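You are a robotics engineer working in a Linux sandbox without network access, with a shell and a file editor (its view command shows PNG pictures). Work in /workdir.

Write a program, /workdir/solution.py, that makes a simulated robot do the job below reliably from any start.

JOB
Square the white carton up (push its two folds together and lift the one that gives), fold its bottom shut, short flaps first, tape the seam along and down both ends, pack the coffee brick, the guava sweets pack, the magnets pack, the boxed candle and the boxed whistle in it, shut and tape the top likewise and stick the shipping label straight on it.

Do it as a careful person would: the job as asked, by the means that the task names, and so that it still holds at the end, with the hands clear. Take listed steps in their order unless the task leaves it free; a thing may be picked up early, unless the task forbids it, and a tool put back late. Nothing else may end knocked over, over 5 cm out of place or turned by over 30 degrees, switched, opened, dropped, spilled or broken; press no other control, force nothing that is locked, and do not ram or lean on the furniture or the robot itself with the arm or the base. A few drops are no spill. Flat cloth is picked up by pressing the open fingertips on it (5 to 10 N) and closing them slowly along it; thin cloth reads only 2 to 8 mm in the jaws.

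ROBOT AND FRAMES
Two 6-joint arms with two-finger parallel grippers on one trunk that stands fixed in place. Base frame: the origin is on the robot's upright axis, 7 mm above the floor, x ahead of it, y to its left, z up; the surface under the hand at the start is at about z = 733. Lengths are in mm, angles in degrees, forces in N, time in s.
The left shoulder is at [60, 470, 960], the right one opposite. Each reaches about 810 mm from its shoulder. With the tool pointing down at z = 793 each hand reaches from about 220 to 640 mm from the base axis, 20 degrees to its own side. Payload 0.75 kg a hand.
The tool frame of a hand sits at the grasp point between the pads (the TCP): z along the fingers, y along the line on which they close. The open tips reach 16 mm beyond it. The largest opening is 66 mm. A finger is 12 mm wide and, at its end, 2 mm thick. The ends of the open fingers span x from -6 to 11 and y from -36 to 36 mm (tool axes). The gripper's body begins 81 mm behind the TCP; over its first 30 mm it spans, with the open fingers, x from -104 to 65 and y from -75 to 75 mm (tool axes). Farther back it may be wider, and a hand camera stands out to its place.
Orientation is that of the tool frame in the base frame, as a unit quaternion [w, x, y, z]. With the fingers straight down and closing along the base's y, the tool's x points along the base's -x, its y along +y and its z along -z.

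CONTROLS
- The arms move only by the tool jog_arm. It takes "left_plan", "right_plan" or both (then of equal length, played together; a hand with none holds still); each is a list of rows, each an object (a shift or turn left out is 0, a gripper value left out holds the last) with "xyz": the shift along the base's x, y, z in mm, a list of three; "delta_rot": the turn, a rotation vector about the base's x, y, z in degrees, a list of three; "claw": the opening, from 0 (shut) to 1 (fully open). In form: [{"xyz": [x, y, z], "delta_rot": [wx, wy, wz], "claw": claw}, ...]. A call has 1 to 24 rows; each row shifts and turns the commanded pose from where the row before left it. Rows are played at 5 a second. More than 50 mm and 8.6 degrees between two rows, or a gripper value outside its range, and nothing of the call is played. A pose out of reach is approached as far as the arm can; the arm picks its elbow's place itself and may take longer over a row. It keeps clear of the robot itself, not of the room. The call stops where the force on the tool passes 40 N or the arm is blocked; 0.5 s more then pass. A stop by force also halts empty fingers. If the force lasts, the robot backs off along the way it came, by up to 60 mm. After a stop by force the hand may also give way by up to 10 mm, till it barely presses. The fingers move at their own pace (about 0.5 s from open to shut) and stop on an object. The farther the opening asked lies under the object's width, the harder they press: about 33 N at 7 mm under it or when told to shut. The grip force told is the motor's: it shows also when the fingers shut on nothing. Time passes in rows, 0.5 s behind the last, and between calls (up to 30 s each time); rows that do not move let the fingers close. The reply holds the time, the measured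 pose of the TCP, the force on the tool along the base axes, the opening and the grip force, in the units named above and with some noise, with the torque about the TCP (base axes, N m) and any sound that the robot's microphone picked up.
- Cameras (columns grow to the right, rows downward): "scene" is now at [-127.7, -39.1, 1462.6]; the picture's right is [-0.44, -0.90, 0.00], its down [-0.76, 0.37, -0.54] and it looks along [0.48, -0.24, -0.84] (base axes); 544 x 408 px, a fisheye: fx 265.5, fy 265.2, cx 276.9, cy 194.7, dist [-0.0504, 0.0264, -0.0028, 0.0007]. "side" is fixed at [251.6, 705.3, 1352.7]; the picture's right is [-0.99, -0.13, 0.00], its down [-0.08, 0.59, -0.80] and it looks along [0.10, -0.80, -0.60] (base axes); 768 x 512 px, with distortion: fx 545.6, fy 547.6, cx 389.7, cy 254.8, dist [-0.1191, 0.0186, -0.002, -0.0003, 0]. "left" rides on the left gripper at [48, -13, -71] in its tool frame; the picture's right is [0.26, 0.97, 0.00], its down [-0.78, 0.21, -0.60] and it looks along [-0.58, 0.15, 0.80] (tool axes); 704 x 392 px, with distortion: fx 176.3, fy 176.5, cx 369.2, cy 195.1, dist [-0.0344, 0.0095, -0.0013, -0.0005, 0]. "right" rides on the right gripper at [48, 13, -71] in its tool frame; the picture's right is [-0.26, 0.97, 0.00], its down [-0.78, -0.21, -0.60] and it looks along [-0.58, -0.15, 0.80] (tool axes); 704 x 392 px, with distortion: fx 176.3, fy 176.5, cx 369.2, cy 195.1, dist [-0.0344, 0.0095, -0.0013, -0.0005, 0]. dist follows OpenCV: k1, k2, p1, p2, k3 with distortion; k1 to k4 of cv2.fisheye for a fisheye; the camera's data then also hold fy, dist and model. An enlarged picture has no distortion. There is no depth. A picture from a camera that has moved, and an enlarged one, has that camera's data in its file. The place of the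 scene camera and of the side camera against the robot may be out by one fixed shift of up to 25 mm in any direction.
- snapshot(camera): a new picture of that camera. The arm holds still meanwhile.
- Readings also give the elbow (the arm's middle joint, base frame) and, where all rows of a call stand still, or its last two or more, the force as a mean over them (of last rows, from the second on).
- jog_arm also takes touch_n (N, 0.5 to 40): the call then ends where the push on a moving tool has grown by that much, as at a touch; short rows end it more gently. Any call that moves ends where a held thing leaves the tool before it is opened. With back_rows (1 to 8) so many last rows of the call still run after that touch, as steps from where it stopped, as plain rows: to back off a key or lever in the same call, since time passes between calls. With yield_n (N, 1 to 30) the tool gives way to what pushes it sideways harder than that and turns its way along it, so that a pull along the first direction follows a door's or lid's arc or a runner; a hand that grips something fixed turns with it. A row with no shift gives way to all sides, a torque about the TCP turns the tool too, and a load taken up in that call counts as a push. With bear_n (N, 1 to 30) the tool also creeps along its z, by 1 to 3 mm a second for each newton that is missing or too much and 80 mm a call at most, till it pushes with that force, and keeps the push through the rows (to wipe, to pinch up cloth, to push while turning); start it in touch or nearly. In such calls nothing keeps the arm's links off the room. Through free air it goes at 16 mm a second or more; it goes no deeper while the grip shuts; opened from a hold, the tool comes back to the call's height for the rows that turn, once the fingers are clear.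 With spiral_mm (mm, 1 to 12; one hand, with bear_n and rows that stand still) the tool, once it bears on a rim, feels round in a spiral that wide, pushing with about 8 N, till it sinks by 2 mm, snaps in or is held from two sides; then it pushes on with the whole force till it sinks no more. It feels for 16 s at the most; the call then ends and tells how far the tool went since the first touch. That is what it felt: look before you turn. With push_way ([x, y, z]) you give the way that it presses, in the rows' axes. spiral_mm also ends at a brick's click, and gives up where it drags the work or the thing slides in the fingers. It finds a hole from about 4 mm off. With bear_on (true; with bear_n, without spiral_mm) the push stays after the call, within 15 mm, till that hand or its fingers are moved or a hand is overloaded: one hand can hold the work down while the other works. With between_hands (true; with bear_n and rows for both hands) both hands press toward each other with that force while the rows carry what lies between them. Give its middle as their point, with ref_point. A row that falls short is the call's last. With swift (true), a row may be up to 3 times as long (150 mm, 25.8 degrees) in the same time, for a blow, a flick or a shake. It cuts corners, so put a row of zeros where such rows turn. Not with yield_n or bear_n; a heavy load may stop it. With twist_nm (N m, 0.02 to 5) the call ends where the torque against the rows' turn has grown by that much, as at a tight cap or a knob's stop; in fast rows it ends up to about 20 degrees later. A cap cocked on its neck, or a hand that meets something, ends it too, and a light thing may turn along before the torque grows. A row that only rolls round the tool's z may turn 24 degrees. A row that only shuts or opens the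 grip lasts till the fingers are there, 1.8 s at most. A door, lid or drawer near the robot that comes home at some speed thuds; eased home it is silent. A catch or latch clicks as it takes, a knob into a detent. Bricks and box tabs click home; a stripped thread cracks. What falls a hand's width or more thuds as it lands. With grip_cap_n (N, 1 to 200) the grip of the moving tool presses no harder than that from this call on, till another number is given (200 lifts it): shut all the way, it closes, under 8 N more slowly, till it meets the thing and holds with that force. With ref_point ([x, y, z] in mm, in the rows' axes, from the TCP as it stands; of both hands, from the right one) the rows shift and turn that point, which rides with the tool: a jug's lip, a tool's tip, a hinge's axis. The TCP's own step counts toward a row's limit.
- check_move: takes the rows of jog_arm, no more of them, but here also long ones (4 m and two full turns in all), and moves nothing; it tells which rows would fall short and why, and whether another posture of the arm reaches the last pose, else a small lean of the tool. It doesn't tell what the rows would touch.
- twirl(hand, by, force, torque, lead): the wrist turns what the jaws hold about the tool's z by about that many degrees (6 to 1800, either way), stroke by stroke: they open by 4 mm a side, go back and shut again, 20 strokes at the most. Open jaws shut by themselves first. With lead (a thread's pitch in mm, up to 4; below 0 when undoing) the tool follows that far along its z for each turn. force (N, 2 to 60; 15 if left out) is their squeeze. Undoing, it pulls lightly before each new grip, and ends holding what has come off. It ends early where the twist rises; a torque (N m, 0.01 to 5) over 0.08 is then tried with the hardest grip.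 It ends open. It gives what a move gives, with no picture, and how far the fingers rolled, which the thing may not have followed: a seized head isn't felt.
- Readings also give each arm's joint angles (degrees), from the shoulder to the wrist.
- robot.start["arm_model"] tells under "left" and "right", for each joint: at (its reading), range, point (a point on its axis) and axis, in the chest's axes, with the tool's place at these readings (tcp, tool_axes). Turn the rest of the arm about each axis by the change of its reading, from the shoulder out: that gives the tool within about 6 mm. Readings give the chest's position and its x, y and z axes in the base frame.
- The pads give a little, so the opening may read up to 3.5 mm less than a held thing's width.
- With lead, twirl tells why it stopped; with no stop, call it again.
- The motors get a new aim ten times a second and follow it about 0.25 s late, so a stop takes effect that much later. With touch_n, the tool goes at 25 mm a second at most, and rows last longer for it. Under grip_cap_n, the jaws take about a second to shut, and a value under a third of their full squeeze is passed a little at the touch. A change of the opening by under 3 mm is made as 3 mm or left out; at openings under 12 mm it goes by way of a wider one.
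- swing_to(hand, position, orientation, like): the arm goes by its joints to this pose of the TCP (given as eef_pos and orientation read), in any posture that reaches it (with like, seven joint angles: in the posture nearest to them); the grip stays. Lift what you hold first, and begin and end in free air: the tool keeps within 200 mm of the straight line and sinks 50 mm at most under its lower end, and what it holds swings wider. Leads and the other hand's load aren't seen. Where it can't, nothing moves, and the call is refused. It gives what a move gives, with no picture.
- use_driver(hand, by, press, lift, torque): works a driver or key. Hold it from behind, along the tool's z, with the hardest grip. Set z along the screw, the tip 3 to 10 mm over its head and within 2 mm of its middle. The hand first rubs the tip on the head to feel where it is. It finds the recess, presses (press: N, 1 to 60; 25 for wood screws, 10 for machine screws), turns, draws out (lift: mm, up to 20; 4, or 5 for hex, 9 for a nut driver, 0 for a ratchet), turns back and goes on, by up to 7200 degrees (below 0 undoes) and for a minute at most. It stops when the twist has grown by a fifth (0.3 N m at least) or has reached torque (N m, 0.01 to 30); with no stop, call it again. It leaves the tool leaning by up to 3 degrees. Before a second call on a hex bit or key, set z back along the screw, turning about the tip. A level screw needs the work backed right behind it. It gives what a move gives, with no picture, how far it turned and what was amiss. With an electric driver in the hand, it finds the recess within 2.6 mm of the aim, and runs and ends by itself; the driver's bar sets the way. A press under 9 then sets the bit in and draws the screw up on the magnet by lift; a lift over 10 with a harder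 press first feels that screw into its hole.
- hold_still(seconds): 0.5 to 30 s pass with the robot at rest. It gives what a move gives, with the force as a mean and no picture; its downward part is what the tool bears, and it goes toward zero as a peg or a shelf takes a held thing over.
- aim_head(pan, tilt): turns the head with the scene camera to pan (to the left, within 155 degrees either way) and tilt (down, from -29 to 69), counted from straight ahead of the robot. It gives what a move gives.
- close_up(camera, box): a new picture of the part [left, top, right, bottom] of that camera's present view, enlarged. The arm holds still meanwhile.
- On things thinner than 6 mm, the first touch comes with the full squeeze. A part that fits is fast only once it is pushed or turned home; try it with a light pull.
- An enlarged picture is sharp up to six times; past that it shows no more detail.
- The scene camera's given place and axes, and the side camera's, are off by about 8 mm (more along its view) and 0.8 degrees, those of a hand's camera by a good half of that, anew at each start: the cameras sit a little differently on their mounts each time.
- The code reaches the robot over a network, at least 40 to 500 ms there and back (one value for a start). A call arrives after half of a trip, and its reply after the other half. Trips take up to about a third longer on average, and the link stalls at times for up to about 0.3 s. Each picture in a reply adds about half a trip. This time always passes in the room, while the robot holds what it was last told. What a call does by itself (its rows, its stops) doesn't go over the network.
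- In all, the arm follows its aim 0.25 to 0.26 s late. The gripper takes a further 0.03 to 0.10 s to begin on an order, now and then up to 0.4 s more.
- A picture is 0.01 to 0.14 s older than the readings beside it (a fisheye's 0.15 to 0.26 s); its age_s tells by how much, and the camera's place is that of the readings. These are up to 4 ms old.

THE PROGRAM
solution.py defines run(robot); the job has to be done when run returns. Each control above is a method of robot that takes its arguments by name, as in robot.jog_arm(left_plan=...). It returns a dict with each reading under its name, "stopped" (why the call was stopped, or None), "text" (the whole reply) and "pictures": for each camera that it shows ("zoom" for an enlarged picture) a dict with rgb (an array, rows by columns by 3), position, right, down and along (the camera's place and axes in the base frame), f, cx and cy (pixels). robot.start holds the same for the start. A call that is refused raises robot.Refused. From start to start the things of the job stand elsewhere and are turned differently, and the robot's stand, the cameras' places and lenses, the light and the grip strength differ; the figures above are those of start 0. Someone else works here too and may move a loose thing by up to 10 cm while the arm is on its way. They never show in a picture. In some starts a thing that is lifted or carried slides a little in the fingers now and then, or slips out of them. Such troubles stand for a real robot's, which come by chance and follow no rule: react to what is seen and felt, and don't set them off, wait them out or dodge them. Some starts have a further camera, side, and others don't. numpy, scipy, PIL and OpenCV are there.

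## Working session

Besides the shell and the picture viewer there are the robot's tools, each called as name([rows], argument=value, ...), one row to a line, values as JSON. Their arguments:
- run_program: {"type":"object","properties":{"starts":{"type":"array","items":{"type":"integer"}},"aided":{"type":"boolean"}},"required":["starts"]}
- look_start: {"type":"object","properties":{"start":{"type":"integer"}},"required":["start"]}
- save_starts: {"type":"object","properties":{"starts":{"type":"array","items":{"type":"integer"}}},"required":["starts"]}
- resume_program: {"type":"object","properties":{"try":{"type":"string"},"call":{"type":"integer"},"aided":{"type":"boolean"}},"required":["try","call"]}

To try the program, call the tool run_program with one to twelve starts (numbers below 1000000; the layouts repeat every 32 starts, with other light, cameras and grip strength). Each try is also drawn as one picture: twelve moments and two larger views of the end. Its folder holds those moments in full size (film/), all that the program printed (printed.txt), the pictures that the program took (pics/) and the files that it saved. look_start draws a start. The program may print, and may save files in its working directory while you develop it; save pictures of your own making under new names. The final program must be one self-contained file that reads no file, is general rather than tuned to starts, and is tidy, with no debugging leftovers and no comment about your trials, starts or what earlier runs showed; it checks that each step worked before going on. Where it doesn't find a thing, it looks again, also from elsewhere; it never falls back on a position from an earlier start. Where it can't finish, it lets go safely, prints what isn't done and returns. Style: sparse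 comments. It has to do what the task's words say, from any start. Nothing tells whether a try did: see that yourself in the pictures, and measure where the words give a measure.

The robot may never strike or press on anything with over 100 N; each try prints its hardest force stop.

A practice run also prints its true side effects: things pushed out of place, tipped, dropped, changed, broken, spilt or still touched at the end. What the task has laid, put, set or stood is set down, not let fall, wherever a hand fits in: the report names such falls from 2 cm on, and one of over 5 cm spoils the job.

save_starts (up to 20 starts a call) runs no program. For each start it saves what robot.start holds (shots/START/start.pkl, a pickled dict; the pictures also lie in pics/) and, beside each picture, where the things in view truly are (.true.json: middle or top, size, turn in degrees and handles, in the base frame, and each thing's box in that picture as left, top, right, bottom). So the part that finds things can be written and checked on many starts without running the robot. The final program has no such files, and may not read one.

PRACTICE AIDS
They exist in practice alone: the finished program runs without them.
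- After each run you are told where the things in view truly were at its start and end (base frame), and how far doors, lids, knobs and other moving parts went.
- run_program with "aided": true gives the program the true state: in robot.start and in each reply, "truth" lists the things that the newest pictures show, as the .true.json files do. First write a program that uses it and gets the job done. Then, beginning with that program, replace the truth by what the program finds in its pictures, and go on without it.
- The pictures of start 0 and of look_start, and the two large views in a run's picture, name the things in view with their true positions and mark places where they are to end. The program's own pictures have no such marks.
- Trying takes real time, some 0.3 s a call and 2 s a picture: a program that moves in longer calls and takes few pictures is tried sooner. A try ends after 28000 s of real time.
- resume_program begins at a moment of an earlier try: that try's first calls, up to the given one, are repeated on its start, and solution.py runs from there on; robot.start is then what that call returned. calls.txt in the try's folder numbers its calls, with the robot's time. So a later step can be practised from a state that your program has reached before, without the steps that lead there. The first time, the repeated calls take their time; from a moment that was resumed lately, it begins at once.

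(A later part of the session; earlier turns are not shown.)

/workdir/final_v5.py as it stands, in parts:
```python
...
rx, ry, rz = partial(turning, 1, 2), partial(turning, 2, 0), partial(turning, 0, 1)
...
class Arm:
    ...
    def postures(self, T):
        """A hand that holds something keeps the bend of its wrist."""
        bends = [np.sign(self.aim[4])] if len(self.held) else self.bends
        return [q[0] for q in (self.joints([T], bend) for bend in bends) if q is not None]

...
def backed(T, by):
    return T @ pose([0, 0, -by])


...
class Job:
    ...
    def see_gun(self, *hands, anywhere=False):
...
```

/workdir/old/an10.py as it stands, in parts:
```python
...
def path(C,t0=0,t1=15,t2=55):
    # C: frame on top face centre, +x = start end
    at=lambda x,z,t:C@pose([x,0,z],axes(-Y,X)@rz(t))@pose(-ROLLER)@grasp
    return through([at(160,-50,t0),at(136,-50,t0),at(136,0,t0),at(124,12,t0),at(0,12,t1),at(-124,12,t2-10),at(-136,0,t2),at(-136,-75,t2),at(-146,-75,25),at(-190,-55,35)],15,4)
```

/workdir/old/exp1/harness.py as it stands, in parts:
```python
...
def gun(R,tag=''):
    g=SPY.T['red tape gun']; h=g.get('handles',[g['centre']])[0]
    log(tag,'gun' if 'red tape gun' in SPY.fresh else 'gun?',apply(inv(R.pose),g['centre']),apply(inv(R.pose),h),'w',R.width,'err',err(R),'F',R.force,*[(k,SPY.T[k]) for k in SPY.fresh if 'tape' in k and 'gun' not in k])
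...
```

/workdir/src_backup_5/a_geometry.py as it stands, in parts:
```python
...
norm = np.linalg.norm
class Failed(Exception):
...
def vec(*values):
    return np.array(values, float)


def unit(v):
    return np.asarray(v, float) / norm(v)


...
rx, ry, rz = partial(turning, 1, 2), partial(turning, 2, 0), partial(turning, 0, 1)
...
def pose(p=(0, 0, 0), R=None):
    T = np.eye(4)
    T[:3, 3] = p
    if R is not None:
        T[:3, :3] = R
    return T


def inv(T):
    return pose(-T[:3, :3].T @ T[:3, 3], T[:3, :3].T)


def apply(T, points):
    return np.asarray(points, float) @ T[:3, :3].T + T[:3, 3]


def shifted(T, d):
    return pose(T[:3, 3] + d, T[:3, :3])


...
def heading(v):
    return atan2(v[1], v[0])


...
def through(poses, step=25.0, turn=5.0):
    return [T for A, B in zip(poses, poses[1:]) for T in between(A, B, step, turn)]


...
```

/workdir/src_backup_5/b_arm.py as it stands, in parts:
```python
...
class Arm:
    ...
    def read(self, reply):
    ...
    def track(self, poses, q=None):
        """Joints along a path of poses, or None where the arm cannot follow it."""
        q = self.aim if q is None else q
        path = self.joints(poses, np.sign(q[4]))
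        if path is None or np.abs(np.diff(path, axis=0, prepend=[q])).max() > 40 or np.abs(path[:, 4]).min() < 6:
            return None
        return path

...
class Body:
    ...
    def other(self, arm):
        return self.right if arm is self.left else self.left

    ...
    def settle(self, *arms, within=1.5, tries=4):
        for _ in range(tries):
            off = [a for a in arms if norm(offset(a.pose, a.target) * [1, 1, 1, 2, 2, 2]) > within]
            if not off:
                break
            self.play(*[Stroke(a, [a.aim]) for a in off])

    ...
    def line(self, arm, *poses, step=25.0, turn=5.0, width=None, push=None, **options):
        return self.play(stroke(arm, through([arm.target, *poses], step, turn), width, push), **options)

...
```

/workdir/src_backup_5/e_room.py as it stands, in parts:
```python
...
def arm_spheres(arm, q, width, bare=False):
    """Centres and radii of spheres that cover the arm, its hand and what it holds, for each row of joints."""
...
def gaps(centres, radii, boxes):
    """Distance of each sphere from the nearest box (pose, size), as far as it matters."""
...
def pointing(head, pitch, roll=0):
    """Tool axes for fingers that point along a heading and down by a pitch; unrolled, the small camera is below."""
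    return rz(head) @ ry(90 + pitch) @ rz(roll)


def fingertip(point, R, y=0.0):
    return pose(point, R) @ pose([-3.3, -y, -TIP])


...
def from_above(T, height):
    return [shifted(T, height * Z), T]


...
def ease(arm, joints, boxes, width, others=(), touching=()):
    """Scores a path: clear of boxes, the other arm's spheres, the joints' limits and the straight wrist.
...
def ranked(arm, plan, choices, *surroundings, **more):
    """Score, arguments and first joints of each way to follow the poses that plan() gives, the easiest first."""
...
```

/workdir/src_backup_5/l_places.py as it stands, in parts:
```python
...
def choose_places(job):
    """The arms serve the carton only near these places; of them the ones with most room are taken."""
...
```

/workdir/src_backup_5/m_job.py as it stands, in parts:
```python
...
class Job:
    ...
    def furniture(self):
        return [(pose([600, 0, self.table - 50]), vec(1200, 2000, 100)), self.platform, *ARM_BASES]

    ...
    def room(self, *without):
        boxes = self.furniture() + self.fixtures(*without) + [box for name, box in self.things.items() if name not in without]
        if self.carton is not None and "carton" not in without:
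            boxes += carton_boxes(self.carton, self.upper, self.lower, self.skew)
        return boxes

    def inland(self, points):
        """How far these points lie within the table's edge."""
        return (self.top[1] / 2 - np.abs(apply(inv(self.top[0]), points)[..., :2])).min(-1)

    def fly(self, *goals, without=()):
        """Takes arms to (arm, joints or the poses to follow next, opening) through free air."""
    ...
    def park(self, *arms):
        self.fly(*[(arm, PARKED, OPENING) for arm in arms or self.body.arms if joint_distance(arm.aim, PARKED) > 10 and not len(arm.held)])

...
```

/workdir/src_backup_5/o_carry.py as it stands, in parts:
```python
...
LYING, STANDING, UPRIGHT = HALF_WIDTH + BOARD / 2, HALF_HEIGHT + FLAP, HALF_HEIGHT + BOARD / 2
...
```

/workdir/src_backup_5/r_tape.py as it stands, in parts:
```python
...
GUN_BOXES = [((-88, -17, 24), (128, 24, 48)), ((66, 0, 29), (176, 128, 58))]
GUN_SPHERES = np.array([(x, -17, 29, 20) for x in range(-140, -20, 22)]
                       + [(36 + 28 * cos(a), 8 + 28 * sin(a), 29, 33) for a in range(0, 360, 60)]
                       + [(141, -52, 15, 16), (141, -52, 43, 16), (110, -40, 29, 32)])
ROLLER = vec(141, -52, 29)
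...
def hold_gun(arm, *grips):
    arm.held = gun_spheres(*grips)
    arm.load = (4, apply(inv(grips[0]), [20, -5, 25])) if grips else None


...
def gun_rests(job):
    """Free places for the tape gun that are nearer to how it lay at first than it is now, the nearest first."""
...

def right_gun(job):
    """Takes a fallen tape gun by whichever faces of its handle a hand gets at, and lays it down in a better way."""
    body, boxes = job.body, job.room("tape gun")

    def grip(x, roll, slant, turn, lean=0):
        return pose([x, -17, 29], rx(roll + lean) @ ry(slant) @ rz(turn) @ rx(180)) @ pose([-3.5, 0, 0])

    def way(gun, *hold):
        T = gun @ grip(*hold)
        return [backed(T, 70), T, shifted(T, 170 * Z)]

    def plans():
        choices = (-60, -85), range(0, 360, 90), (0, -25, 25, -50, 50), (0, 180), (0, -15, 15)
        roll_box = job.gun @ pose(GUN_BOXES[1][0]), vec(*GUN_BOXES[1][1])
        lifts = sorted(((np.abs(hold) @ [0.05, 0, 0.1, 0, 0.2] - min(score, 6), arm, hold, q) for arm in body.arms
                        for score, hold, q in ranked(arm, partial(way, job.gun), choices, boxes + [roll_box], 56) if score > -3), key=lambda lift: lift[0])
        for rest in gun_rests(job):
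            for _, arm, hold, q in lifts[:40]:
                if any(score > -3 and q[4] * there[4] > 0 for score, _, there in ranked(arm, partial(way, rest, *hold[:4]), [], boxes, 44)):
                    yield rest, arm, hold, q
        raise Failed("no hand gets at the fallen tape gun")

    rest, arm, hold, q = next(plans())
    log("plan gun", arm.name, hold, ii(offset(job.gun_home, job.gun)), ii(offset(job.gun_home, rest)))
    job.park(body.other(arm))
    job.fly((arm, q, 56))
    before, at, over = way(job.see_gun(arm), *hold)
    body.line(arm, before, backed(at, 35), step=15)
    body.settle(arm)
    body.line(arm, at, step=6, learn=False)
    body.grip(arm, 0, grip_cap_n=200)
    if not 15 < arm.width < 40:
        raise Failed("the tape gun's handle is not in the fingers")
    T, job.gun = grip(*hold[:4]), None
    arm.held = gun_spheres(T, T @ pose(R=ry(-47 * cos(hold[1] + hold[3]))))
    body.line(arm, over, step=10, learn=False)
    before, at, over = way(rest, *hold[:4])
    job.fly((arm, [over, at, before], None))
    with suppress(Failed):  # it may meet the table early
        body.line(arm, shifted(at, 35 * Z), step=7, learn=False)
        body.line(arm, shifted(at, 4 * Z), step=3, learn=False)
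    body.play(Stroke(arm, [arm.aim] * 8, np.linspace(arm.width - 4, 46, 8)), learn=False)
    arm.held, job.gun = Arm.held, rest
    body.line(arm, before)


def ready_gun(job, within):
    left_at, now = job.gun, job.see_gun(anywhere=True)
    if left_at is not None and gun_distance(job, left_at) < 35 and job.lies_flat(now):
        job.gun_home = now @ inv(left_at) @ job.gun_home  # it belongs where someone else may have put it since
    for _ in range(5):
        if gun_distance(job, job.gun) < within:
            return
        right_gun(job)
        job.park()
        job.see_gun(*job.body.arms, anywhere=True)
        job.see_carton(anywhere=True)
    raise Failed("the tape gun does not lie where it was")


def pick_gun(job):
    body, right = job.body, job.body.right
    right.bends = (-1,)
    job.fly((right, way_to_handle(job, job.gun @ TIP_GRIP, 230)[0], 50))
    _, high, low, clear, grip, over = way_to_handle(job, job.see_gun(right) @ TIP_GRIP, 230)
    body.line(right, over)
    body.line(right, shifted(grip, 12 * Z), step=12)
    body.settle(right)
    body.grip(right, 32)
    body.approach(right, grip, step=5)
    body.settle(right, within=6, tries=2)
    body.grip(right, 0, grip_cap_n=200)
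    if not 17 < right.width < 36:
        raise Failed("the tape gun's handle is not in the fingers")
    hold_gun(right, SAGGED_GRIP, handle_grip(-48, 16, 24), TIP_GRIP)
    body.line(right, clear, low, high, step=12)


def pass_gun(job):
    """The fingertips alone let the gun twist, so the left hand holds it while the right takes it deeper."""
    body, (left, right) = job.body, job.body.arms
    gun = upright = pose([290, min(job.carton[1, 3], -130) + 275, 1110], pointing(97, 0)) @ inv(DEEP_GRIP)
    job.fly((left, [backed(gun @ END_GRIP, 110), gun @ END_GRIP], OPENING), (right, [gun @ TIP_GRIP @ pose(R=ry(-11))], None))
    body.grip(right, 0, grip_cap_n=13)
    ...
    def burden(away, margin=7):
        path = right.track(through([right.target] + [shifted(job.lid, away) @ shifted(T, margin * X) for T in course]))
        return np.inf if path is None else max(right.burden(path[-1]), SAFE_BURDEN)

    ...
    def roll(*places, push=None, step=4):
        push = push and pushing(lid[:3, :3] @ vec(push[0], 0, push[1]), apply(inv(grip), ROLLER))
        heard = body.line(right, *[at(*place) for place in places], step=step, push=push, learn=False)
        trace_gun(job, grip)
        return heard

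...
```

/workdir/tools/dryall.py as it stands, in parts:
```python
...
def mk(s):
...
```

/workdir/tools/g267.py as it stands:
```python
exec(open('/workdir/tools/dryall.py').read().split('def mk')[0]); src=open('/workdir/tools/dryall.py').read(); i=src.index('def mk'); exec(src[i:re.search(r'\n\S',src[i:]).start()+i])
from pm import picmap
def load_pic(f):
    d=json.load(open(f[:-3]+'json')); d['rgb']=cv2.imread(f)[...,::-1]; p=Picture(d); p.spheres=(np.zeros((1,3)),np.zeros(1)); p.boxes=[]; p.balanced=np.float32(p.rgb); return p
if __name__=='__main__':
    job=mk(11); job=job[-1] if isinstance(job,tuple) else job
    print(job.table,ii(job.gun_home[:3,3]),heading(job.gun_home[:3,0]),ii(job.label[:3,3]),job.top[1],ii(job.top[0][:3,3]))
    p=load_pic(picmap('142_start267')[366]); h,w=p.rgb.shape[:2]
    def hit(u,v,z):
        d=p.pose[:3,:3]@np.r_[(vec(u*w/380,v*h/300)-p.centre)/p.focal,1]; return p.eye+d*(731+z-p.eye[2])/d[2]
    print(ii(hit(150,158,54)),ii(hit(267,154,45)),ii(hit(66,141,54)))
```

```bash
cd /workdir && grep -n "^def drag_thing" -A40 src/s_pack.py | cut -d- -f2- | cut -c1-200; grep -n -E "^def (pointing|fingertip|from_above)" -A4 src/*.py | cut -d- -f3- | cut -c1-160; grep -n "def lies_flat" -A2 src/m_job.py; cat exp/e6.py | cut -c1-240; cat tools/build.py | cut -c1-240; cat exp/full.py | cut -c1-240; cat tools/g2.py | cut -c1-240
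```

```text
139:def drag_thing(job, name):
    """Slides a thing that the fingers cannot get around to where they can: they press on it, or push it, also round a bend."""
    place, size = job.things[name]
    boxes = job.room(name)[1:]

    def moved(by, bend, part=1):
        return nudged(place, np.r_[rz(bend * part / 2) @ by, 0, 0, bend] * part)

    def pressing(by, _, turn, pitch, lean):
        start = fingertip(apply(place, size * Z / 2) + unit(by) * pitch / 3, rz(heading(by)) @ rx(lean) @ ry(pitch) @ rz(turn) @ DOWN)
        return from_above(start, 50) + from_above(shifted(start, by), 50)[::-1]

    def raking(by, bend, turn, pitch, lean):
        behind = apply(place, (size / 2 - 12) * Z) - unit(by) * (np.abs(unit(by) @ place[:3, :3]) @ size / 2 + 10)
        poses = []
        for part in np.linspace(0, 1, 4):
            z = rz(heading(by)) @ rx(lean) @ ry(pitch * (1 - part / 2)) @ -Z
            tips = apply(moved(by, bend, part) @ inv(place), behind) - (part == 0) * unit(by) * (8 + pitch / 3.5)
            poses.append(fingertip(tips, axes(z, np.cross(rz(bend * part) @ by, z)) @ rz(turn)))
        return [shifted(poses[0], 50 * Z), *poses, shifted(poses[-1], 50 * Z)]

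    def liftable(T):
        return next(ways_to_lift(job, (T, size), job.body.arms, boxes))

    def nearer(T):
        return np.diff([min(norm(at[:3, 3] - arm.shoulder) for arm in job.body.arms) for at in (T, place)]) > 20

    def plans(will_do):
        slants = (0, 12, 24, 33, 42, 50), range(-48, 49, 12)
        for way, opening, apart, bends, tilts in ((pressing, 30, 30, [0], ((0, -10, 10), (0, -5, 5))),
                                                  (raking, 30, 90, [0], slants), (raking, 30, 90, (-35, 35, -70, 70), slants),
                                                  (pressing, 0, 30, [0], ((20, 28, 35, 42), (0, -10, 10)))):
            shifts = [rz(heading(place[:3, 1]) + head) @ X * length for length in (50, 80, 110) for head in range(0, 360, apart)]
            shifts.sort(key=lambda by: norm(place[:2, 3] + by[:2] - [380, place[1, 3]]) + norm(by) / 2)
            for by, bend, arm in itertools.product(shifts, bends, job.body.arms):
                if abs(bend) < norm(by) and min(distance_between((moved(by, bend, part), size), boxes) for part in (0.5, 1)) > 5:
                    ways = [w for w in ranked(arm, partial(way, by, bend), [(0, 180), *tilts], boxes, opening) if w[0] > -3]
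                    if ways and will_do(moved(by, bend)):
                        _, choice, q = max(ways, key=lambda w: min(w[0], 9) - norm(w[1][1:]) / 10)
                        log("plan drag", name[:9], arm.name, ii(place[:2, 3]), way.__name__, ii(by), bend, choice)
                        yield arm, q, opening, way(by, bend, *choice), way is pressing, moved(by, bend)
src/e_room.py:67:def pointing(head, pitch, roll=0):
    """Tool axes for fingers that point along a heading and down by a pitch; unrolled, the small camera is below."""
    return rz(head) @ ry(90 + pitch) @ rz(roll)


src/e_room.py:72:def fingertip(point, R, y=0.0):
    return pose(point, R) @ pose([-3.3, -y, -TIP])


def backed(T, by):

src/e_room.py:80:def from_above(T, height):
    return [shifted(T, height * Z), T]


def joint_distance(a, b):
159:    def lies_flat(self, T, height=0):
160-        return norm(offset(T, levelled(T, self.table + height))) < 12
161-
def main(robot,st):
    b,job,k=st; resync(b,robot); hold_gun(b.right,TIP_GRIP); b.right.bends=(-1,); b.right.opening=0; b.left.opening=OPENING; recover(job)
    attempt(job,tape_seam,4); attempt(job,stick_label,2)
import os,sys,glob,base64,re
src='\n\n'.join(open(f).read() for f in sorted(glob.glob('/workdir/src/*.py')))
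res='None'
if len(sys.argv)>2:
    f=sorted(glob.glob(f'/workdir/runs/{sys.argv[2]+("" if "start" in sys.argv[2] else "*")}/ck_{sys.argv[3]}_*.pkl'))[0]; n=int(re.findall(r'_(\d+).pkl',f)[0])
    res='(%r,%d)'%(base64.b64encode(open(f,'rb').read()).decode(),n); print('resume',f.split('/')[3],n,len(res))
out=src+open('/workdir/exp/harness.py').read()+open('/workdir/exp/lib1.py').read()+open(f'/workdir/exp/{sys.argv[1]}.py').read()+'\nDROP=[%s]'%os.environ.get('DROP','')+'\nTRIES=%s\nSTOP=%s\nRESUME='%(os.environ.get('TRIES',3),os.environ.ge
compile(out,'solution.py','exec'); open('/workdir/solution.py','w').write(out)
CK='survey room square stand fold1 tape1 flip pack fold2 tape2 label tidy'.split()
def main(robot,st):
    if st is None:
        b=Body(robot); job=TJob(b,calibrate(b)); k=-1
    else: b,job,k=st
    for k in range(k+1,STOP):
        try: attempt(job,list(STEPS.values())[k],TRIES)
        except Failed: give_up(job); raise
        if not k: gauge(job); log('plan',job.places)
        checkpoint(CK[k],(b,job,k))
# g2.py run from to: right hand, gun and carton per moving call
import pickle,sys
r,lo,hi=sys.argv[1],int(sys.argv[2]),int(sys.argv[3])
for n,k,d,kw in pickle.load(open(f'/workdir/runs/{r}/trace.pkl','rb')):
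    if lo<=n<=hi and 'left_eef_pos' in d and max([len(kw.get(a+'_plan',[])) for a in('left','right')])!=2:
        print(n,*['%s%d %d,%d,%d w%.0f'%(a[0],len(kw[a+'_plan']),*d[a+'_eef_pos'],d[a+'_gripper_width']) for a in('left','right') if a+'_plan' in kw],*['%s %d,%d,%d y%d t%d'%(t['name'][-3:],*t['centre'],t['yaw'],t['tilt']) for t in d.get('t
```

```bash
cd /workdir && sed -n 179,205p src/s_pack.py | cut -c1-200; grep -n "drag_thing" src/*.py | cut -c1-160; grep -h "plan drag" runs/1[23]*/log.txt | cut -c1-110 | head -20; grep -n "^GUN_SOLIDS" -A4 src/*.py | cut -c1-220; grep -n "^def rests_on\|^def fit_fallen" -A22 src/*.py | cut -d- -f3- | cut -c1-170 | head -40
```

```text
                        yield arm, q, opening, way(by, bend, *choice), way is pressing, moved(by, bend)

    for arm, q, opening, poses, presses, goal in itertools.chain(plans(liftable), plans(nearer)):
        job.park(job.body.other(arm))
        job.fly((arm, q, opening))
        job.body.settle(arm)
        if norm(offset(place, job.see_thing(name, arm)[0])) > 8:
            return True
        if presses:
            press_and_slide(job.body, {arm: poses}, 6)
        else:
            job.body.line(arm, *poses[1:], step=6, learn=False)
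        job.things[name], job.missed = (goal, size), []
        job.see_thing(name, arm, anywhere=True)
        return True
    return False


def move_aside(job, name, C, ways, keep_free):
    """Sets a thing down outside these boxes: where it can be packed from, or else where the packing hand gets it."""
    place, size = job.things[name]
    boxes = job.room(name)[1:]
    if not any(ways_to_lift(job, (place, size), job.body.arms, boxes)):
        return drag_thing(job, name)

    def nearer(T):
        return np.diff(norm([T[:3, 3], place[:3, 3]] - job.packer.shoulder, axis=1)) > 40
src/s_pack.py:139:def drag_thing(job, name):
src/s_pack.py:202:        return drag_thing(job, name)
src/u_main.py:65:        drag_thing(job, name)  # so that the next try finds it handier
66 t141 plan drag guava swe left (667 188) raking (-98 51 0) -70 (180, 42, 0)
159 t248 plan drag boxed can left (657 113) raking (-87 -67 0) 0 (0, 24, 36)
65 t118 plan drag magnets p right (642 -86) raking (13 -48 0) -35 (0, 12, 36)
477 t1111 plan drag magnets p left (641 24) pressing (-107 27 0) 0 (180, 42, 10)
498 t1167 plan drag magnets p left (610 30) raking (-106 28 0) 0 (180, 42, 36)
45 t89 plan drag coffee br left (224 313) pressing (50 -3 0) 0 (0, 0, 0)
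67 t124 plan drag guava swe left (667 189) raking (-98 50 0) -70 (180, 42, 0)
142 t215 plan drag boxed can left (657 112) raking (-88 -66 0) 0 (180, 24, 36)
src/g_sight.py:6:GUN_SOLIDS = [block((127, 20.5, 31), "red", (-88, -17, 29), 11), Solid(circle(36, 8, 54.5), 5, 54, "tape"),
src/g_sight.py-7-              Solid([*circle(141, -52, 12.5, 10), (75, -25), (80, 0)], 5, 53, "tape"),
src/g_sight.py-8-              Solid(circle(36, 8, 37.5), 53, 54.3, "red"), Solid(circle(141, -52, 12, 10), 54, 58, "black")]
src/g_sight.py-9-GUN_SPAN = box_corners([370, 170, 90]) + 29 * Z
src/g_sight.py-10-LABEL_SIZE = vec(114, 76, 0.4)
src/g_sight.py:44:def fit_fallen(pictures, T, solids, table, rests, count=10000):
    """The pose of a thing that may lie any way up on these boxes, if the first picture shows its main colour at T.

    The first of several solids may hang over the table's edge."""
    def borne(points):
        return points[:, 2].min() > table - 12 and gaps(points, 0, rests).min() < 16

    random, ray = np.random.default_rng(0), T[:3, 3] - pictures[0].eye
    feet = np.vstack([solid.pieces[:, 0] for solid in solids[1:] or solids])
    turns = Rotation.from_quat(random.normal(size=(count, 4))).as_matrix()
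    spots = random.choice(np.vstack([random.choice(s.pieces[:, 0], (500, 4)).mean(1) for s in solids if s.colour == solids[0].colour]), count)
    places = T[:3, 3] - np.einsum("nij,nj->ni", turns, spots)
    places += np.outer(table + random.exponential(9, count) - places[:, 2] - (turns[:, 2] @ feet.T).min(1), ray / ray[2])
    cover = 0
    for solid, colour in zip(solids, (solids[0].colour, "not wood", "tape")):
        inner = 0.8 * random.choice(solid.pieces[:, 0], 40) + 0.2 * solid.pieces.mean((0, 1))
        shown, seen = colour_at(pictures, inner @ turns.swapaxes(1, 2) + places[:, None], colour)
        cover += (shown - 0.3 * seen).mean(1)
    fits = [(pose(places[k], turns[k]), 0, 0) for k in np.argsort(cover)[-70:]]
    for number, spread in ((70, 14), (12, 12), (4, 5)) if cover.max() > 0 else ():
        fits = [fit_pose(pictures, T, solids, [spread] * 6) for T, _, _ in fits[-number:]]
        fits = sorted(((T, found * borne(apply(T, feet)), seen) for T, found, seen in fits), key=merit)
    return fits[-1]
```

```bash
cd /workdir && nproc; python3 - <<'E'
import sys; sys.path.insert(0,'tools'); from sub import *
sub('src/r_tape.py','''def right_gun(job):
''','''def rake_gun(job):
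    """Draws a fallen tape gun that no hand can take toward its place, with the fingertips behind its handle or its roll."""
    body, boxes = job.body, job.room("tape gun")
    own = [(job.gun @ pose(middle), vec(*size) - 8) for middle, size in GUN_BOXES]

    def way(arm, by, part, behind, pitch, aside, turn):
        tips = apply(job.gun, part) * [1, 1, 0] + behind * unit(by) + (job.table + 20) * Z
        start = fingertip(tips, pointing(heading(tips - arm.shoulder) + aside, pitch, turn))
        return from_above(start, 120) + from_above(shifted(start, by), 120)[::-1]

    def free(by):
        centres = apply(job.gun, GUN_SPHERES[:, :3]) + 0.8 * by
        return gaps(centres, GUN_SPHERES[:, 3], boxes[1:]).min() > 0 and job.inland(centres[6:]).min() > 0

    def plans():
        shifts = [rz(head) @ X * length for head in range(0, 360, 30) for length in (130, 80)]
        shifts.sort(key=lambda by: norm(job.gun[:3, 3] + by - job.gun_home[:3, 3]))
        for by, part, arm in itertools.product(filter(free, shifts[:14]), ((-50, -17, 29), (36, 8, 29)), body.arms):
            for behind in range(35, 105, 10):
                for score, choice, q in ranked(arm, partial(way, arm, by, part, behind), [(80, 65, 52, 42, 33), (0, -25, 25), (0, 180)], boxes, 40):
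                    poses = way(arm, by, part, behind, *choice)
                    if score > -3 and 3 < gaps(*arm_spheres(arm, arm.track(through(poses[:2]), q), 40), own).min() < 25:
                        yield arm, q, poses
        raise Failed("no hand gets at the fallen tape gun")

    arm, q, poses = next(plans())
    log("rake gun", arm.name, ii(poses[1][:3, 3]), ii(poses[2][:3, 3]), poses[1][:3, 2], ii(apply(inv(job.gun), poses[1][:3, 3])))
    job.park(body.other(arm))
    job.fly((arm, q, 40))
    body.settle(arm)
    body.line(arm, *poses[1:], step=6, learn=False)


def right_gun(job):
''')
sub('src/r_tape.py','''                    yield rest, arm, hold, q
        raise Failed("no hand gets at the fallen tape gun")

    rest, arm, hold, q = next(plans())
''','''                    yield rest, arm, hold, q

    plan = next(plans(), None)
    if plan is None:
        return rake_gun(job)
    rest, arm, hold, q = plan
''')
E
cat > tools/gmc.py <<'E'
__name__='x'; exec(open('/workdir/tools/g267.py').read()); __name__='__main__'
class Stop(BaseException): pass
def log(*a):
    if a[0] in('plan gun','rake gun'): raise Stop(a)
def trial(k):
    job=mk(k%32 if k else 11); job=job[-1] if isinstance(job,tuple) else job
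    r=np.random.default_rng(k); w=job.places['work'] if job.places else (choose_places(job) or job.places['work'])
    job.things={}; job.skew=0; job.upper=vec(89,52,89,52); job.lower=np.zeros(4); job.carton=pose([w[0],w[1],job.table+STANDING],rz(w[2]))
    while True:
        T=pose([r.uniform(300,820),r.uniform(-750,150),job.table],rz(r.uniform(0,360)))@pose([0,0,29],rx(r.choice([0,180])))@pose([0,0,-29]) if k else pose([692,-601,job.table],rz(90))@pose([-36,-8,0])
        c=apply(T,GUN_SPHERES[:,:3])
        if gaps(c,GUN_SPHERES[:,3],job.room('tape gun')[1:]).min()>0 and job.inland(c[6:]).min()>0: break
    job.gun=T; t=time.time()
    try: right_gun(job)
    except Stop as e: res=e.args[0]
    except Failed as e: res=('none',)
    return k,ii(T[:2,3]),int(heading(T[:3,0])),int(T[2,2]),'%.0fs'%(time.time()-t),*res
import multiprocessing as mp
with mp.Pool() as P: R=P.map(trial,range(int(sys.argv[1])),1)
for r in R:
    if r[5]!='plan gun' or not r[0]: print(*r)
print({k:sum(r[5]==k for r in R) for k in('plan gun','rake gun','none')})
E
time python3 tools/gmc.py 64
```

```text
2
0 (700 -637) 90 1 1s rake gun right (625 -641 775) (513 -576 775) [ 0.73  0.11 -0.67] (-4 75 33)
5 (422 -359) -9 -1 6s rake gun right (366 -377 775) (366 -457 775) [ 0.45  0.42 -0.79] (-52 27 27)
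6 (813 -181) -117 1 1s none
9 (753 -492) -142 -1 4s rake gun right (647 -467 774) (535 -402 774) [ 0.56 -0.26 -0.79] (69 84 23)
10 (476 -232) -88 -1 2s none
13 (340 102) -139 1 1s none
14 (805 -481) 166 -1 4s rake gun right (713 -551 762) (648 -664 762) [ 0.8   0.26 -0.54] (73 -89 27)
17 (739 -605) -159 -1 1s rake gun right (618 -561 771) (505 -496 771) [ 0.35 -0.24 -0.91] (98 85 22)
18 (804 -242) -128 1 2s none
21 (796 -444) 158 1 2s rake gun right (671 -489 777) (558 -554 777) [ 0.56  0.25 -0.79] (101 87 35)
25 (709 -641) 81 1 1s rake gun right (648 -521 767) (583 -408 767) [ 0.84 -0.07 -0.54] (109 79 31)
29 (805 -202) -139 -1 3s none
32 (771 -742) 165 -1 3s rake gun right (730 -634 766) (730 -504 766) [ 0.58 -0.47 -0.67] (66 94 25)
41 (742 -435) -175 -1 2s rake gun right (736 -534 772) (671 -647 772) [ 0.7   0.25 -0.67] (13 -98 25)
42 (709 -635) 162 -1 3s rake gun right (671 -517 779) (671 -387 779) [ 0.53 -0.31 -0.79] (72 100 23)
46 (771 -680) 98 1 1s rake gun right (682 -611 762) (569 -546 762) [ 0.82  0.18 -0.54] (81 79 31)
47 (803 -461) 72 1 1s rake gun right (758 -518 764) (628 -518 764) [ 0.78  0.31 -0.54] (-68 25 31)
51 (681 -370) 177 1 8s rake gun right (592 -455 779) (552 -525 779) [ 0.75  0.38 -0.54] (85 90 31)
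55 (792 -689) 176 1 3s rake gun right (747 -593 763) (747 -463 763) [ 0.68 -0.49 -0.54] (51 -93 31)
59 (606 -7) 42 -1 1s none
62 (617 -77) -78 1 2s rake gun left (531 10 776) (462 50 776) [ 0.26 -0.7  -0.67] (-102 -68 33)
{'plan gun': 43, 'rake gun': 15, 'none': 6}
real	0m51.302s
user	1m38.180s
sys	0m0.354s
```

```bash
cd /workdir && python3 - <<'E'
import sys; sys.path.insert(0,'tools'); from sub import *
sub('src/r_tape.py','[1, 1, 0] + behind * unit(by)','[1, 1, 0] - behind * unit(by)')
E
time python3 tools/gmc.py 64; cat > /tmp/reach.py <<'E'
__name__='x'; exec(open('/workdir/tools/g267.py').read())
job=mk(11); job=job[-1] if isinstance(job,tuple) else job; a=job.body.right
for pitch in 90,75,65,52,42,33,25,18:
    best=0
    for r in range(560,900,10):
        T=fingertip([*(a.shoulder+rz(-15)@X*r)[:2],job.table+20],pointing(-15,pitch,180))
        if any(s>-3 for s,_,_ in ranked(a,lambda:from_above(T,70),[],job.furniture(),40)): best=r
    print(pitch,best,end=' | ')
E
python3 /tmp/reach.py
```

```text
0 (700 -637) 90 1 3s rake gun right (685 -697 777) (685 -567 777) [ 0.61  0.06 -0.79] (-60 15 35)
5 (422 -359) -9 -1 3s rake gun right (370 -376 775) (450 -376 775) [ 0.8   0.24 -0.54] (-48 25 27)
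6 (813 -181) -117 1 1s none
9 (753 -492) -142 -1 4s rake gun right (673 -434 775) (713 -503 775) [ 0.42  0.02 -0.91] (29 94 22)
10 (476 -232) -88 -1 2s none
13 (340 102) -139 1 1s none
14 (805 -481) 166 -1 2s rake gun right (761 -564 762) (761 -484 762) [ 0.8   0.26 -0.54] (24 -90 27)
17 (739 -605) -159 -1 3s none
18 (804 -242) -128 1 1s none
21 (796 -444) 158 1 2s rake gun right (751 -527 775) (751 -447 775) [ 0.7   0.26 -0.67] (13 94 33)
25 (709 -641) 81 1 3s rake gun right (681 -741 769) (721 -671 769) [ 0.74  0.02 -0.67] (-103 12 33)
29 (805 -202) -139 -1 1s none
32 (771 -742) 165 -1 1s none
41 (742 -435) -175 -1 3s none
42 (709 -635) 162 -1 3s rake gun right (702 -732 775) (767 -619 775) [ 0.84  0.05 -0.54] (-23 -95 27)
46 (771 -680) 98 1 2s rake gun right (699 -729 762) (739 -660 762) [ 0.84  0.05 -0.54] (-38 78 31)
47 (803 -461) 72 1 2s none
51 (681 -370) 177 1 4s rake gun right (771 -443 781) (706 -330 781) [ 0.66  0.34 -0.67] (-93 68 33)
55 (792 -689) 176 1 1s none
59 (606 -7) 42 -1 1s none
62 (617 -77) -78 1 1s none
{'plan gun': 43, 'rake gun': 9, 'none': 12}
90 0 | 75 0 | 65 0 | 52 0 | 42 0 | 33 0 | 25 0 | 18 0 | 
real	0m46.119s
user	1m29.277s
sys	0m0.246s
```

```bash
cd /workdir && python3 - <<'E'
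import sys; sys.path.insert(0,'tools'); from sub import *
cut('src/r_tape.py','def rake_gun(job):','def right_gun(job):','''def spin_gun(job):
    """The fingertips push a fallen tape gun that no hand can take round its roll, so that its handle comes nearer."""
    body, boxes = job.body, job.room("tape gun")
    hub, centres = apply(job.gun, [36, 8, 29]), apply(job.gun, GUN_SPHERES[:, :3])
    own = [(job.gun @ pose(middle), vec(*size)) for middle, size in (GUN_BOXES[0], ((36, 8, 29), (96, 96, 54)), (ROLLER, (28, 28, 58)))]

    def spun(by):
        return pose(hub, rz(by)) @ pose(-hub)

    def way(arm, by, part, behind, pitch, aside, turn):
        arc = [apply(spun(angle) @ job.gun, part) * [1, 1, 0] + (job.table + 26) * Z
               for angle in np.sign(by) * np.linspace(-behind, abs(by) - 8, 5)]
        poses = [fingertip(tips, pointing(heading(tips - arm.shoulder) + aside, pitch, turn)) for tips in arc]
        return [shifted(poses[0], 70 * Z), *poses, shifted(poses[-1], 70 * Z)]

    def nearer(by):
        return -np.diff([min(norm(at - arm.shoulder) for arm in body.arms) for at in (centres[2], apply(spun(by), centres[2]))])[0]

    def free(by):
        return all(gaps(apply(spun(by * part), centres), GUN_SPHERES[:, 3], boxes[1:]).min() > 0 for part in (0.5, 1))

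    def plans():
        turns = sorted((by for by in (30, -30, 50, -50, 75, -75) if nearer(by) > 10 and free(by)), key=nearer, reverse=True)
        for by, part, arm, behind in itertools.product(turns, ((-70, -17, 29), ROLLER), body.arms, (20, 32)):
            path = partial(way, arm, by, part, behind)
            for score, choice, q in ranked(arm, path, [(75, 55, 42, 32, 24), (0, -20, 20), (0, 180)], boxes, 0):
                if score > -3 and ease(arm, arm.track(through(path(*choice)[:2]), q), own, 0) > 0:
                    yield arm, q, path(*choice), by
        raise Failed("no hand gets at the fallen tape gun")

    arm, q, poses, by = next(plans())
    log("rake gun", arm.name, by, ii(poses[1][:3, 3]), ii(poses[-2][:3, 3]), poses[1][:3, 2], ii(apply(inv(job.gun), poses[1][:3, 3])))
    job.park(body.other(arm))
    job.fly((arm, q, 0))
    body.settle(arm)
    body.line(arm, *poses[1:], step=6, learn=False)
    job.gun = spun(by) @ job.gun


''')
sub('src/r_tape.py','return rake_gun(job)','return spin_gun(job)')
sub('tools/gmc.py','''    try: right_gun(job)
    except Stop as e: res=e.args[0]
    except Failed as e: res=('none',)
''','''    spins=[]
    for _ in range(5):
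        try: right_gun(job)
        except Stop as e: res=e.args[0]
        except Failed as e: res=('none',)
        if res[0]!='rake gun': break
        hub=apply(job.gun,[36,8,29]); job.gun=pose(hub,rz(res[2]))@pose(-hub)@job.gun; spins.append((res[1][0],res[2],res[-1]))
    if spins: res=('rake gun' if res[0]=='plan gun' else 'none',*spins)
''')
E
time python3 tools/gmc.py 64
```

```text
0 (700 -637) 90 1 2s none ('r', -30, '(151 -1 37)')
5 (422 -359) -9 -1 2s rake gun ('r', 30, '(154 -12 16)')
6 (813 -181) -117 1 1s none
9 (753 -492) -142 -1 1s none ('r', 30, '(159 -1 21)')
10 (476 -232) -88 -1 1s none
13 (340 102) -139 1 2s none ('l', 30, '(-72 20 42)')
14 (805 -481) 166 -1 2s rake gun ('r', -75, '(120 -87 17)') ('r', -30, '(109 -95 21)')
17 (739 -605) -159 -1 2s none ('r', 50, '(161 -2 21)')
18 (804 -242) -128 1 1s none ('r', 30, '(120 -86 41)')
21 (796 -444) 158 1 2s none ('r', -50, '(163 -3 37)')
25 (709 -641) 81 1 1s none
29 (805 -202) -139 -1 1s none ('r', 30, '(167 -11 21)')
32 (771 -742) 165 -1 3s none ('r', -75, '(121 -85 17)') ('r', -50, '(121 -94 21)')
41 (742 -435) -175 -1 1s none ('r', -50, '(115 -84 16)')
42 (709 -635) 162 -1 1s rake gun ('r', -75, '(115 -84 16)')
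46 (771 -680) 98 1 1s none
47 (803 -461) 72 1 1s none
51 (681 -370) 177 1 2s rake gun ('r', -75, '(-34 -70 41)') ('r', -75, '(-42 -63 41)')
55 (792 -689) 176 1 3s none ('r', 75, '(120 -87 41)') ('r', 30, '(109 -95 37)')
59 (606 -7) 42 -1 1s none
62 (617 -77) -78 1 1s none
{'plan gun': 43, 'rake gun': 4, 'none': 17}
real	0m40.436s
user	1m17.200s
sys	0m0.236s
```

```bash
cd /workdir && cp src/r_tape.py /tmp/r_tape.py && for c in "(-60, -85), range(0, 360, 90), (0, -25, 25, -50, 50), (0, 180), (0, -15, 15, -28, 28)" "(-60, -85, -125), range(0, 360, 90), (0, -25, 25, -45, 45, -62, 62), (0, 180), (0, -15, 15, -28, 28)" "(-60, -85, -125), range(0, 360, 90), (0, -25, 25, -45, 45, -62, 62), (0, 180), (0, -15, 15, -28, 28, -40, 40)"; do cp /tmp/r_tape.py src/r_tape.py; python3 - "$c" <<'E'
import sys; sys.path.insert(0,'tools'); from sub import *
sub('src/r_tape.py','(-60, -85), range(0, 360, 90), (0, -25, 25, -50, 50), (0, 180), (0, -15, 15)',sys.argv[1])
sub('src/r_tape.py','        for rest in gun_rests(job):\n','        job.nl=len(lifts)\n        for rest in gun_rests(job):\n')
if '40' in sys.argv[1]: sub('src/r_tape.py','@ pose([-3.5, 0, 0])','@ pose([-3.5, 0, -abs(lean)/5])'); sub('src/r_tape.py','boxes + [roll_box], 56','boxes + [roll_box], 50')
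E
sed "s/'%.0fs'%(time.time()-t)/'L%d'%job.nl/; s/,res\[-1\]))/))/; s/print(\*r)/print(*r,end=' | ')/" tools/gmc.py > /tmp/gmc.py; python3 /tmp/gmc.py 64 | tr -d "',"; done; cp /tmp/r_tape.py src/r_tape.py
```

```text
0 (700 -637) 90 1 L8 rake gun (r -30) | 6 (813 -181) -117 1 L0 none | 9 (753 -492) -142 -1 L0 none (r 30) | 10 (476 -232) -88 -1 L0 none | 13 (340 102) -139 1 L88 none (l 30) | 14 (805 -481) 166 -1 L18 rake gun (r -75) (r -30) | 17 (739 -605) -159 -1 L0 none (r 50) | 18 (804 -242) -128 1 L0 none (r 30) | 21 (796 -444) 158 1 L0 none (r -50) | 25 (709 -641) 81 1 L0 none | 29 (805 -202) -139 -1 L0 none (r 30) | 32 (771 -742) 165 -1 L7 rake gun (r -75) (r -50) | 41 (742 -435) -175 -1 L0 none (r -50) | 42 (709 -635) 162 -1 L9 rake gun (r -75) | 46 (771 -680) 98 1 L0 none | 47 (803 -461) 72 1 L0 none | 51 (681 -370) 177 1 L6 rake gun (r -75) | 55 (792 -689) 176 1 L4 rake gun (r 75) (r 30) | 59 (606 -7) 42 -1 L0 none | 62 (617 -77) -78 1 L3 none | {plan gun: 44 rake gun: 6 none: 14}
0 (700 -637) 90 1 L13 rake gun (r -30) | 6 (813 -181) -117 1 L0 none | 9 (753 -492) -142 -1 L0 none (r 30) | 10 (476 -232) -88 -1 L0 none | 13 (340 102) -139 1 L164 none (l 30) | 14 (805 -481) 166 -1 L38 rake gun (r -75) (r -30) | 17 (739 -605) -159 -1 L0 none (r 50) | 18 (804 -242) -128 1 L0 none (r 30) | 21 (796 -444) 158 1 L0 none (r -50) | 25 (709 -641) 81 1 L0 none | 29 (805 -202) -139 -1 L0 none (r 30) | 32 (771 -742) 165 -1 L21 rake gun (r -75) (r -50) | 41 (742 -435) -175 -1 L0 none (r -50) | 42 (709 -635) 162 -1 L11 rake gun (r -75) | 46 (771 -680) 98 1 L0 none | 47 (803 -461) 72 1 L0 none | 51 (681 -370) 177 1 L10 rake gun (r -75) | 55 (792 -689) 176 1 L12 rake gun (r 75) (r 30) | 59 (606 -7) 42 -1 L0 none | 62 (617 -77) -78 1 L22 none | {plan gun: 44 rake gun: 6 none: 14}
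0 (700 -637) 90 1 L7 plan gun right (-60 0 0 180 -40) (270 -151 0 0 0 79) (0 0 0 0 0 0) | 6 (813 -181) -117 1 L0 none | 9 (753 -492) -142 -1 L0 none (r 30) | 10 (476 -232) -88 -1 L0 none | 13 (340 102) -139 1 L246 none (l 30) | 14 (805 -481) 166 -1 L6 rake gun (r -75) | 17 (739 -605) -159 -1 L3 rake gun (r 50) | 18 (804 -242) -128 1 L0 none (r 30) | 21 (796 -444) 158 1 L0 none (r -50) | 29 (805 -202) -139 -1 L0 none (r 30) | 32 (771 -742) 165 -1 L85 rake gun (r -75) (r -50) | 41 (742 -435) -175 -1 L2 rake gun (r -50) | 42 (709 -635) 162 -1 L46 rake gun (r -75) | 46 (771 -680) 98 1 L0 none | 47 (803 -461) 72 1 L0 none | 51 (681 -370) 177 1 L48 rake gun (r -75) | 55 (792 -689) 176 1 L72 rake gun (r 75) (r 30) | 62 (617 -77) -78 1 L35 none | {plan gun: 47 rake gun: 7 none: 10}
```

```bash
cd /workdir && python3 - <<'E'
import sys; sys.path.insert(0,'tools'); from sub import *
s=open('src/r_tape.py').read()
i,j=s.index('def spin_gun(job):'),s.index('def right_gun(job):'); s=s[:i]+s[j:]
open('src/r_tape.py','w').write(s)
sub('src/r_tape.py','def right_gun(job):','''def fallen_grip(x, roll, slant, turn, lean=0):
    return pose([x, -17, 29], rx(roll + lean) @ ry(slant) @ rz(turn) @ rx(180)) @ pose([-3.5, 0, 0])


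def grasp_handle(body, arm, at):
    body.line(arm, backed(at, 70), backed(at, 35), step=15)
    body.settle(arm)
    body.line(arm, at, step=6, learn=False)
    body.grip(arm, 0, grip_cap_n=200)
    if not 15 < arm.width < 40:
        raise Failed("the tape gun's handle is not in the fingers")


def right_gun(job):''')
cut('src/r_tape.py','    def grip(x, roll, slant, turn, lean=0):','    def way(gun, *hold):','')
sub('src/r_tape.py','T = gun @ grip(*hold)','T = gun @ fallen_grip(*hold)')
sub('src/r_tape.py','T, job.gun = grip(*hold[:4]), None','T, job.gun = fallen_grip(*hold[:4]), None')
cut('src/r_tape.py','    plan = next(plans(), None)','    log("plan gun"','''    plan = next(plans(), None)
    if plan is None:
        return False
    rest, arm, hold, q = plan
''')
cut('src/r_tape.py','    before, at, over = way(job.see_gun(arm), *hold)','    T, job.gun = fallen','''    _, at, over = way(job.see_gun(arm), *hold)
    grasp_handle(body, arm, at)
''')
sub('src/r_tape.py','''    body.line(arm, before)


def ready_gun''','''    body.line(arm, before)
    return True


def gun_fits(job, T):
    centres = apply(T, GUN_SPHERES[:, :3])
    return gaps(centres, GUN_SPHERES[:, 3], job.room("tape gun")[1:]).min() > 0 and job.inland(centres[6:12]).mean() > 25


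def drag_gun(job):
    """Draws a fallen tape gun that cannot be lifted nearer, by a slanting grip on its handle."""
    body, boxes = job.body, job.room("tape gun")

    def way(gun, by, *hold):
        T = backed(gun @ fallen_grip(*hold), abs(hold[-1]) / 5)
        return [backed(T, 70), T, shifted(T, by), backed(shifted(T, by), 70)]

    choices = (-60, -110), range(0, 360, 90), (0, -25, 25, -45, 45, -62, 62), (0, 180), (0, -15, 15, -28, 28, -40, 40)
    for length, aside, arm in itertools.product((160, 80), (0, 25, -25, 50, -50), body.arms):
        inward = (arm.shoulder - job.gun[:3, 3]) * [1, 1, 0]
        by = rz(aside) @ unit(inward) * length
        if norm(inward) < 520 or not all(gun_fits(job, shifted(job.gun, by * part)) for part in (0.5, 1)):
            continue
        ways = [w for w in ranked(arm, partial(way, job.gun, by), choices, boxes, 50) if w[0] > -3]
        if ways:
            _, hold, q = max(ways, key=lambda w: min(w[0], 6) - abs(w[1][-1]) / 5 + w[1][0] / 20)
            log("drag gun", arm.name, by, hold)
            job.park(body.other(arm))
            job.fly((arm, q, 50))
            _, at, there, clear = way(job.see_gun(arm), by, *hold)
            grasp_handle(body, arm, at)
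            body.line(arm, there, step=6, learn=False)
            job.gun = shifted(job.gun, by)
            body.grip(arm, 50)
            body.line(arm, clear, step=12)
            return True
    return False


def spin_gun(job):
    """The fingertips push a fallen tape gun round its roll, so that its handle comes nearer."""
    body, boxes, hub = job.body, job.room("tape gun"), apply(job.gun, [36, 8, 29])
    own = [(job.gun @ pose(middle), vec(*size)) for middle, size in (GUN_BOXES[0], ((36, 8, 29), (96, 96, 54)), (ROLLER, (28, 28, 58)))]

    def spun(by):
        return pose(hub, rz(by)) @ pose(-hub) @ job.gun

    def way(arm, by, part, behind, pitch, aside, turn):
        arc = [apply(spun(angle), part) * [1, 1, 0] + (job.table + 26) * Z for angle in np.sign(by) * np.linspace(-behind, abs(by) - 8, 5)]
        poses = [fingertip(tips, pointing(heading(tips - arm.shoulder) + aside, pitch, turn)) for tips in arc]
        return [shifted(poses[0], 70 * Z), *poses, shifted(poses[-1], 70 * Z)]

    def stretch(by):
        return min(norm(apply(spun(by), GUN_BOXES[0][0]) - arm.shoulder) for arm in body.arms)

    turns = [by for by in (30, -30, 50, -50, 75, -75) if stretch(by) < stretch(0) - 10 and gun_fits(job, spun(by / 2)) and gun_fits(job, spun(by))]
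    for by, part, arm, behind in itertools.product(sorted(turns, key=stretch), ((-70, -17, 29), ROLLER), body.arms, (20, 32)):
        path = partial(way, arm, by, part, behind)
        for score, choice, q in ranked(arm, path, [(75, 55, 42, 32, 24), (0, -20, 20), (0, 180)], boxes, 0):
            if score > -3 and ease(arm, arm.track(through(path(*choice)[:2]), q), own, 0) > 0:
                log("rake gun", arm.name, by, part, choice)
                job.park(body.other(arm))
                job.fly((arm, q, 0))
                body.settle(arm)
                body.line(arm, *path(*choice)[1:], step=6, learn=False)
                job.gun = spun(by)
                return True
    return False


def ready_gun''')
sub('src/r_tape.py','''        right_gun(job)
        job.park()''','''        if not (right_gun(job) or drag_gun(job) or spin_gun(job)):
            raise Failed("no hand gets at the fallen tape gun")
        job.park()''')
s=open('tools/gmc.py').read()
i,j=s.index('    spins=[]'),s.index('    return k,')
s=s[:i]+'''    spins=[]
    for _ in range(5):
        try: right_gun(job) or drag_gun(job) or spin_gun(job); res=('none',)
        except Stop as e: res=e.args[0]
        if res[0]=='rake gun': hub=apply(job.gun,[36,8,29]); job.gun=pose(hub,rz(res[2]))@pose(-hub)@job.gun; spins.append('%s%d'%(res[1][0],res[2]))
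        elif res[0]=='drag gun': job.gun=shifted(job.gun,res[2]); spins.append('D%d'%norm(res[2]))
        else: break
    if res[0]=='plan gun':
        a=getattr(job.body,res[1]); G=fallen_grip(*res[2]); hold_gun(a,G); q=a.postures(job.gun@G)[0]; bur='r%d:B%.1f'%(norm((job.gun[:3,3]-a.shoulder)[:2]),a.burden(q))
        res=('rake gun',*spins,bur) if spins else ('plan gun',bur)
    else: res=('none',*spins)
'''+s[j:]
s=s.replace("    if r[5]!='plan gun' or not r[0]: print(*r)","    if r[5]!='plan gun' or not r[0]: print(*r,end=' | ')\nprint(sorted(r[6] for r in R if r[5]=='plan gun')[-14:])").replace("'rake gun'): raise","'rake gun','drag gun'): raise")
open('tools/gmc.py','w').write(s)
E
python3 tools/gmc.py 64; STOP=1 TRIES=7 python3 tools/build.py full
```

```text
0 (700 -637) 90 1 1s rake gun D160 r501:B8.8 | 5 (422 -359) -9 -1 2s rake gun r30 r371:B5.2 | 6 (813 -181) -117 1 1s none | 9 (753 -492) -142 -1 3s none r30 | 10 (476 -232) -88 -1 1s none | 13 (340 102) -139 1 2s none l30 | 14 (805 -481) 166 -1 4s rake gun r-75 D160 r545:B9.2 | 17 (739 -605) -159 -1 4s rake gun r50 D160 r511:B8.9 | 18 (804 -242) -128 1 2s none r30 | 21 (796 -444) 158 1 4s none r-50 | 25 (709 -641) 81 1 1s rake gun D160 r511:B8.9 | 29 (805 -202) -139 -1 2s none r30 | 32 (771 -742) 165 -1 6s rake gun r-75 r-50 D160 r540:B8.6 | 41 (742 -435) -175 -1 3s rake gun r-50 D160 r523:B9.1 | 42 (709 -635) 162 -1 1s rake gun D160 r509:B8.7 | 46 (771 -680) 98 1 2s none | 47 (803 -461) 72 1 2s none | 51 (681 -370) 177 1 1s rake gun D160 r468:B8.5 | 55 (792 -689) 176 1 3s rake gun r75 D160 r633:B9.9 | 59 (606 -7) 42 -1 1s none | 62 (617 -77) -78 1 3s rake gun D160 D159 r480:B6.3 | ['r589:B9.1', 'r599:B9.7', 'r602:B9.5', 'r620:B9.6', 'r623:B9.7', 'r623:B9.8', 'r633:B9.8', 'r639:B9.6', 'r640:B9.8', 'r660:B9.8',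 'r752:B10.6', 'r756:B10.5', 'r762:B10.3', 'r778:B10.7']
{'plan gun': 43, 'rake gun': 11, 'none': 10}
```

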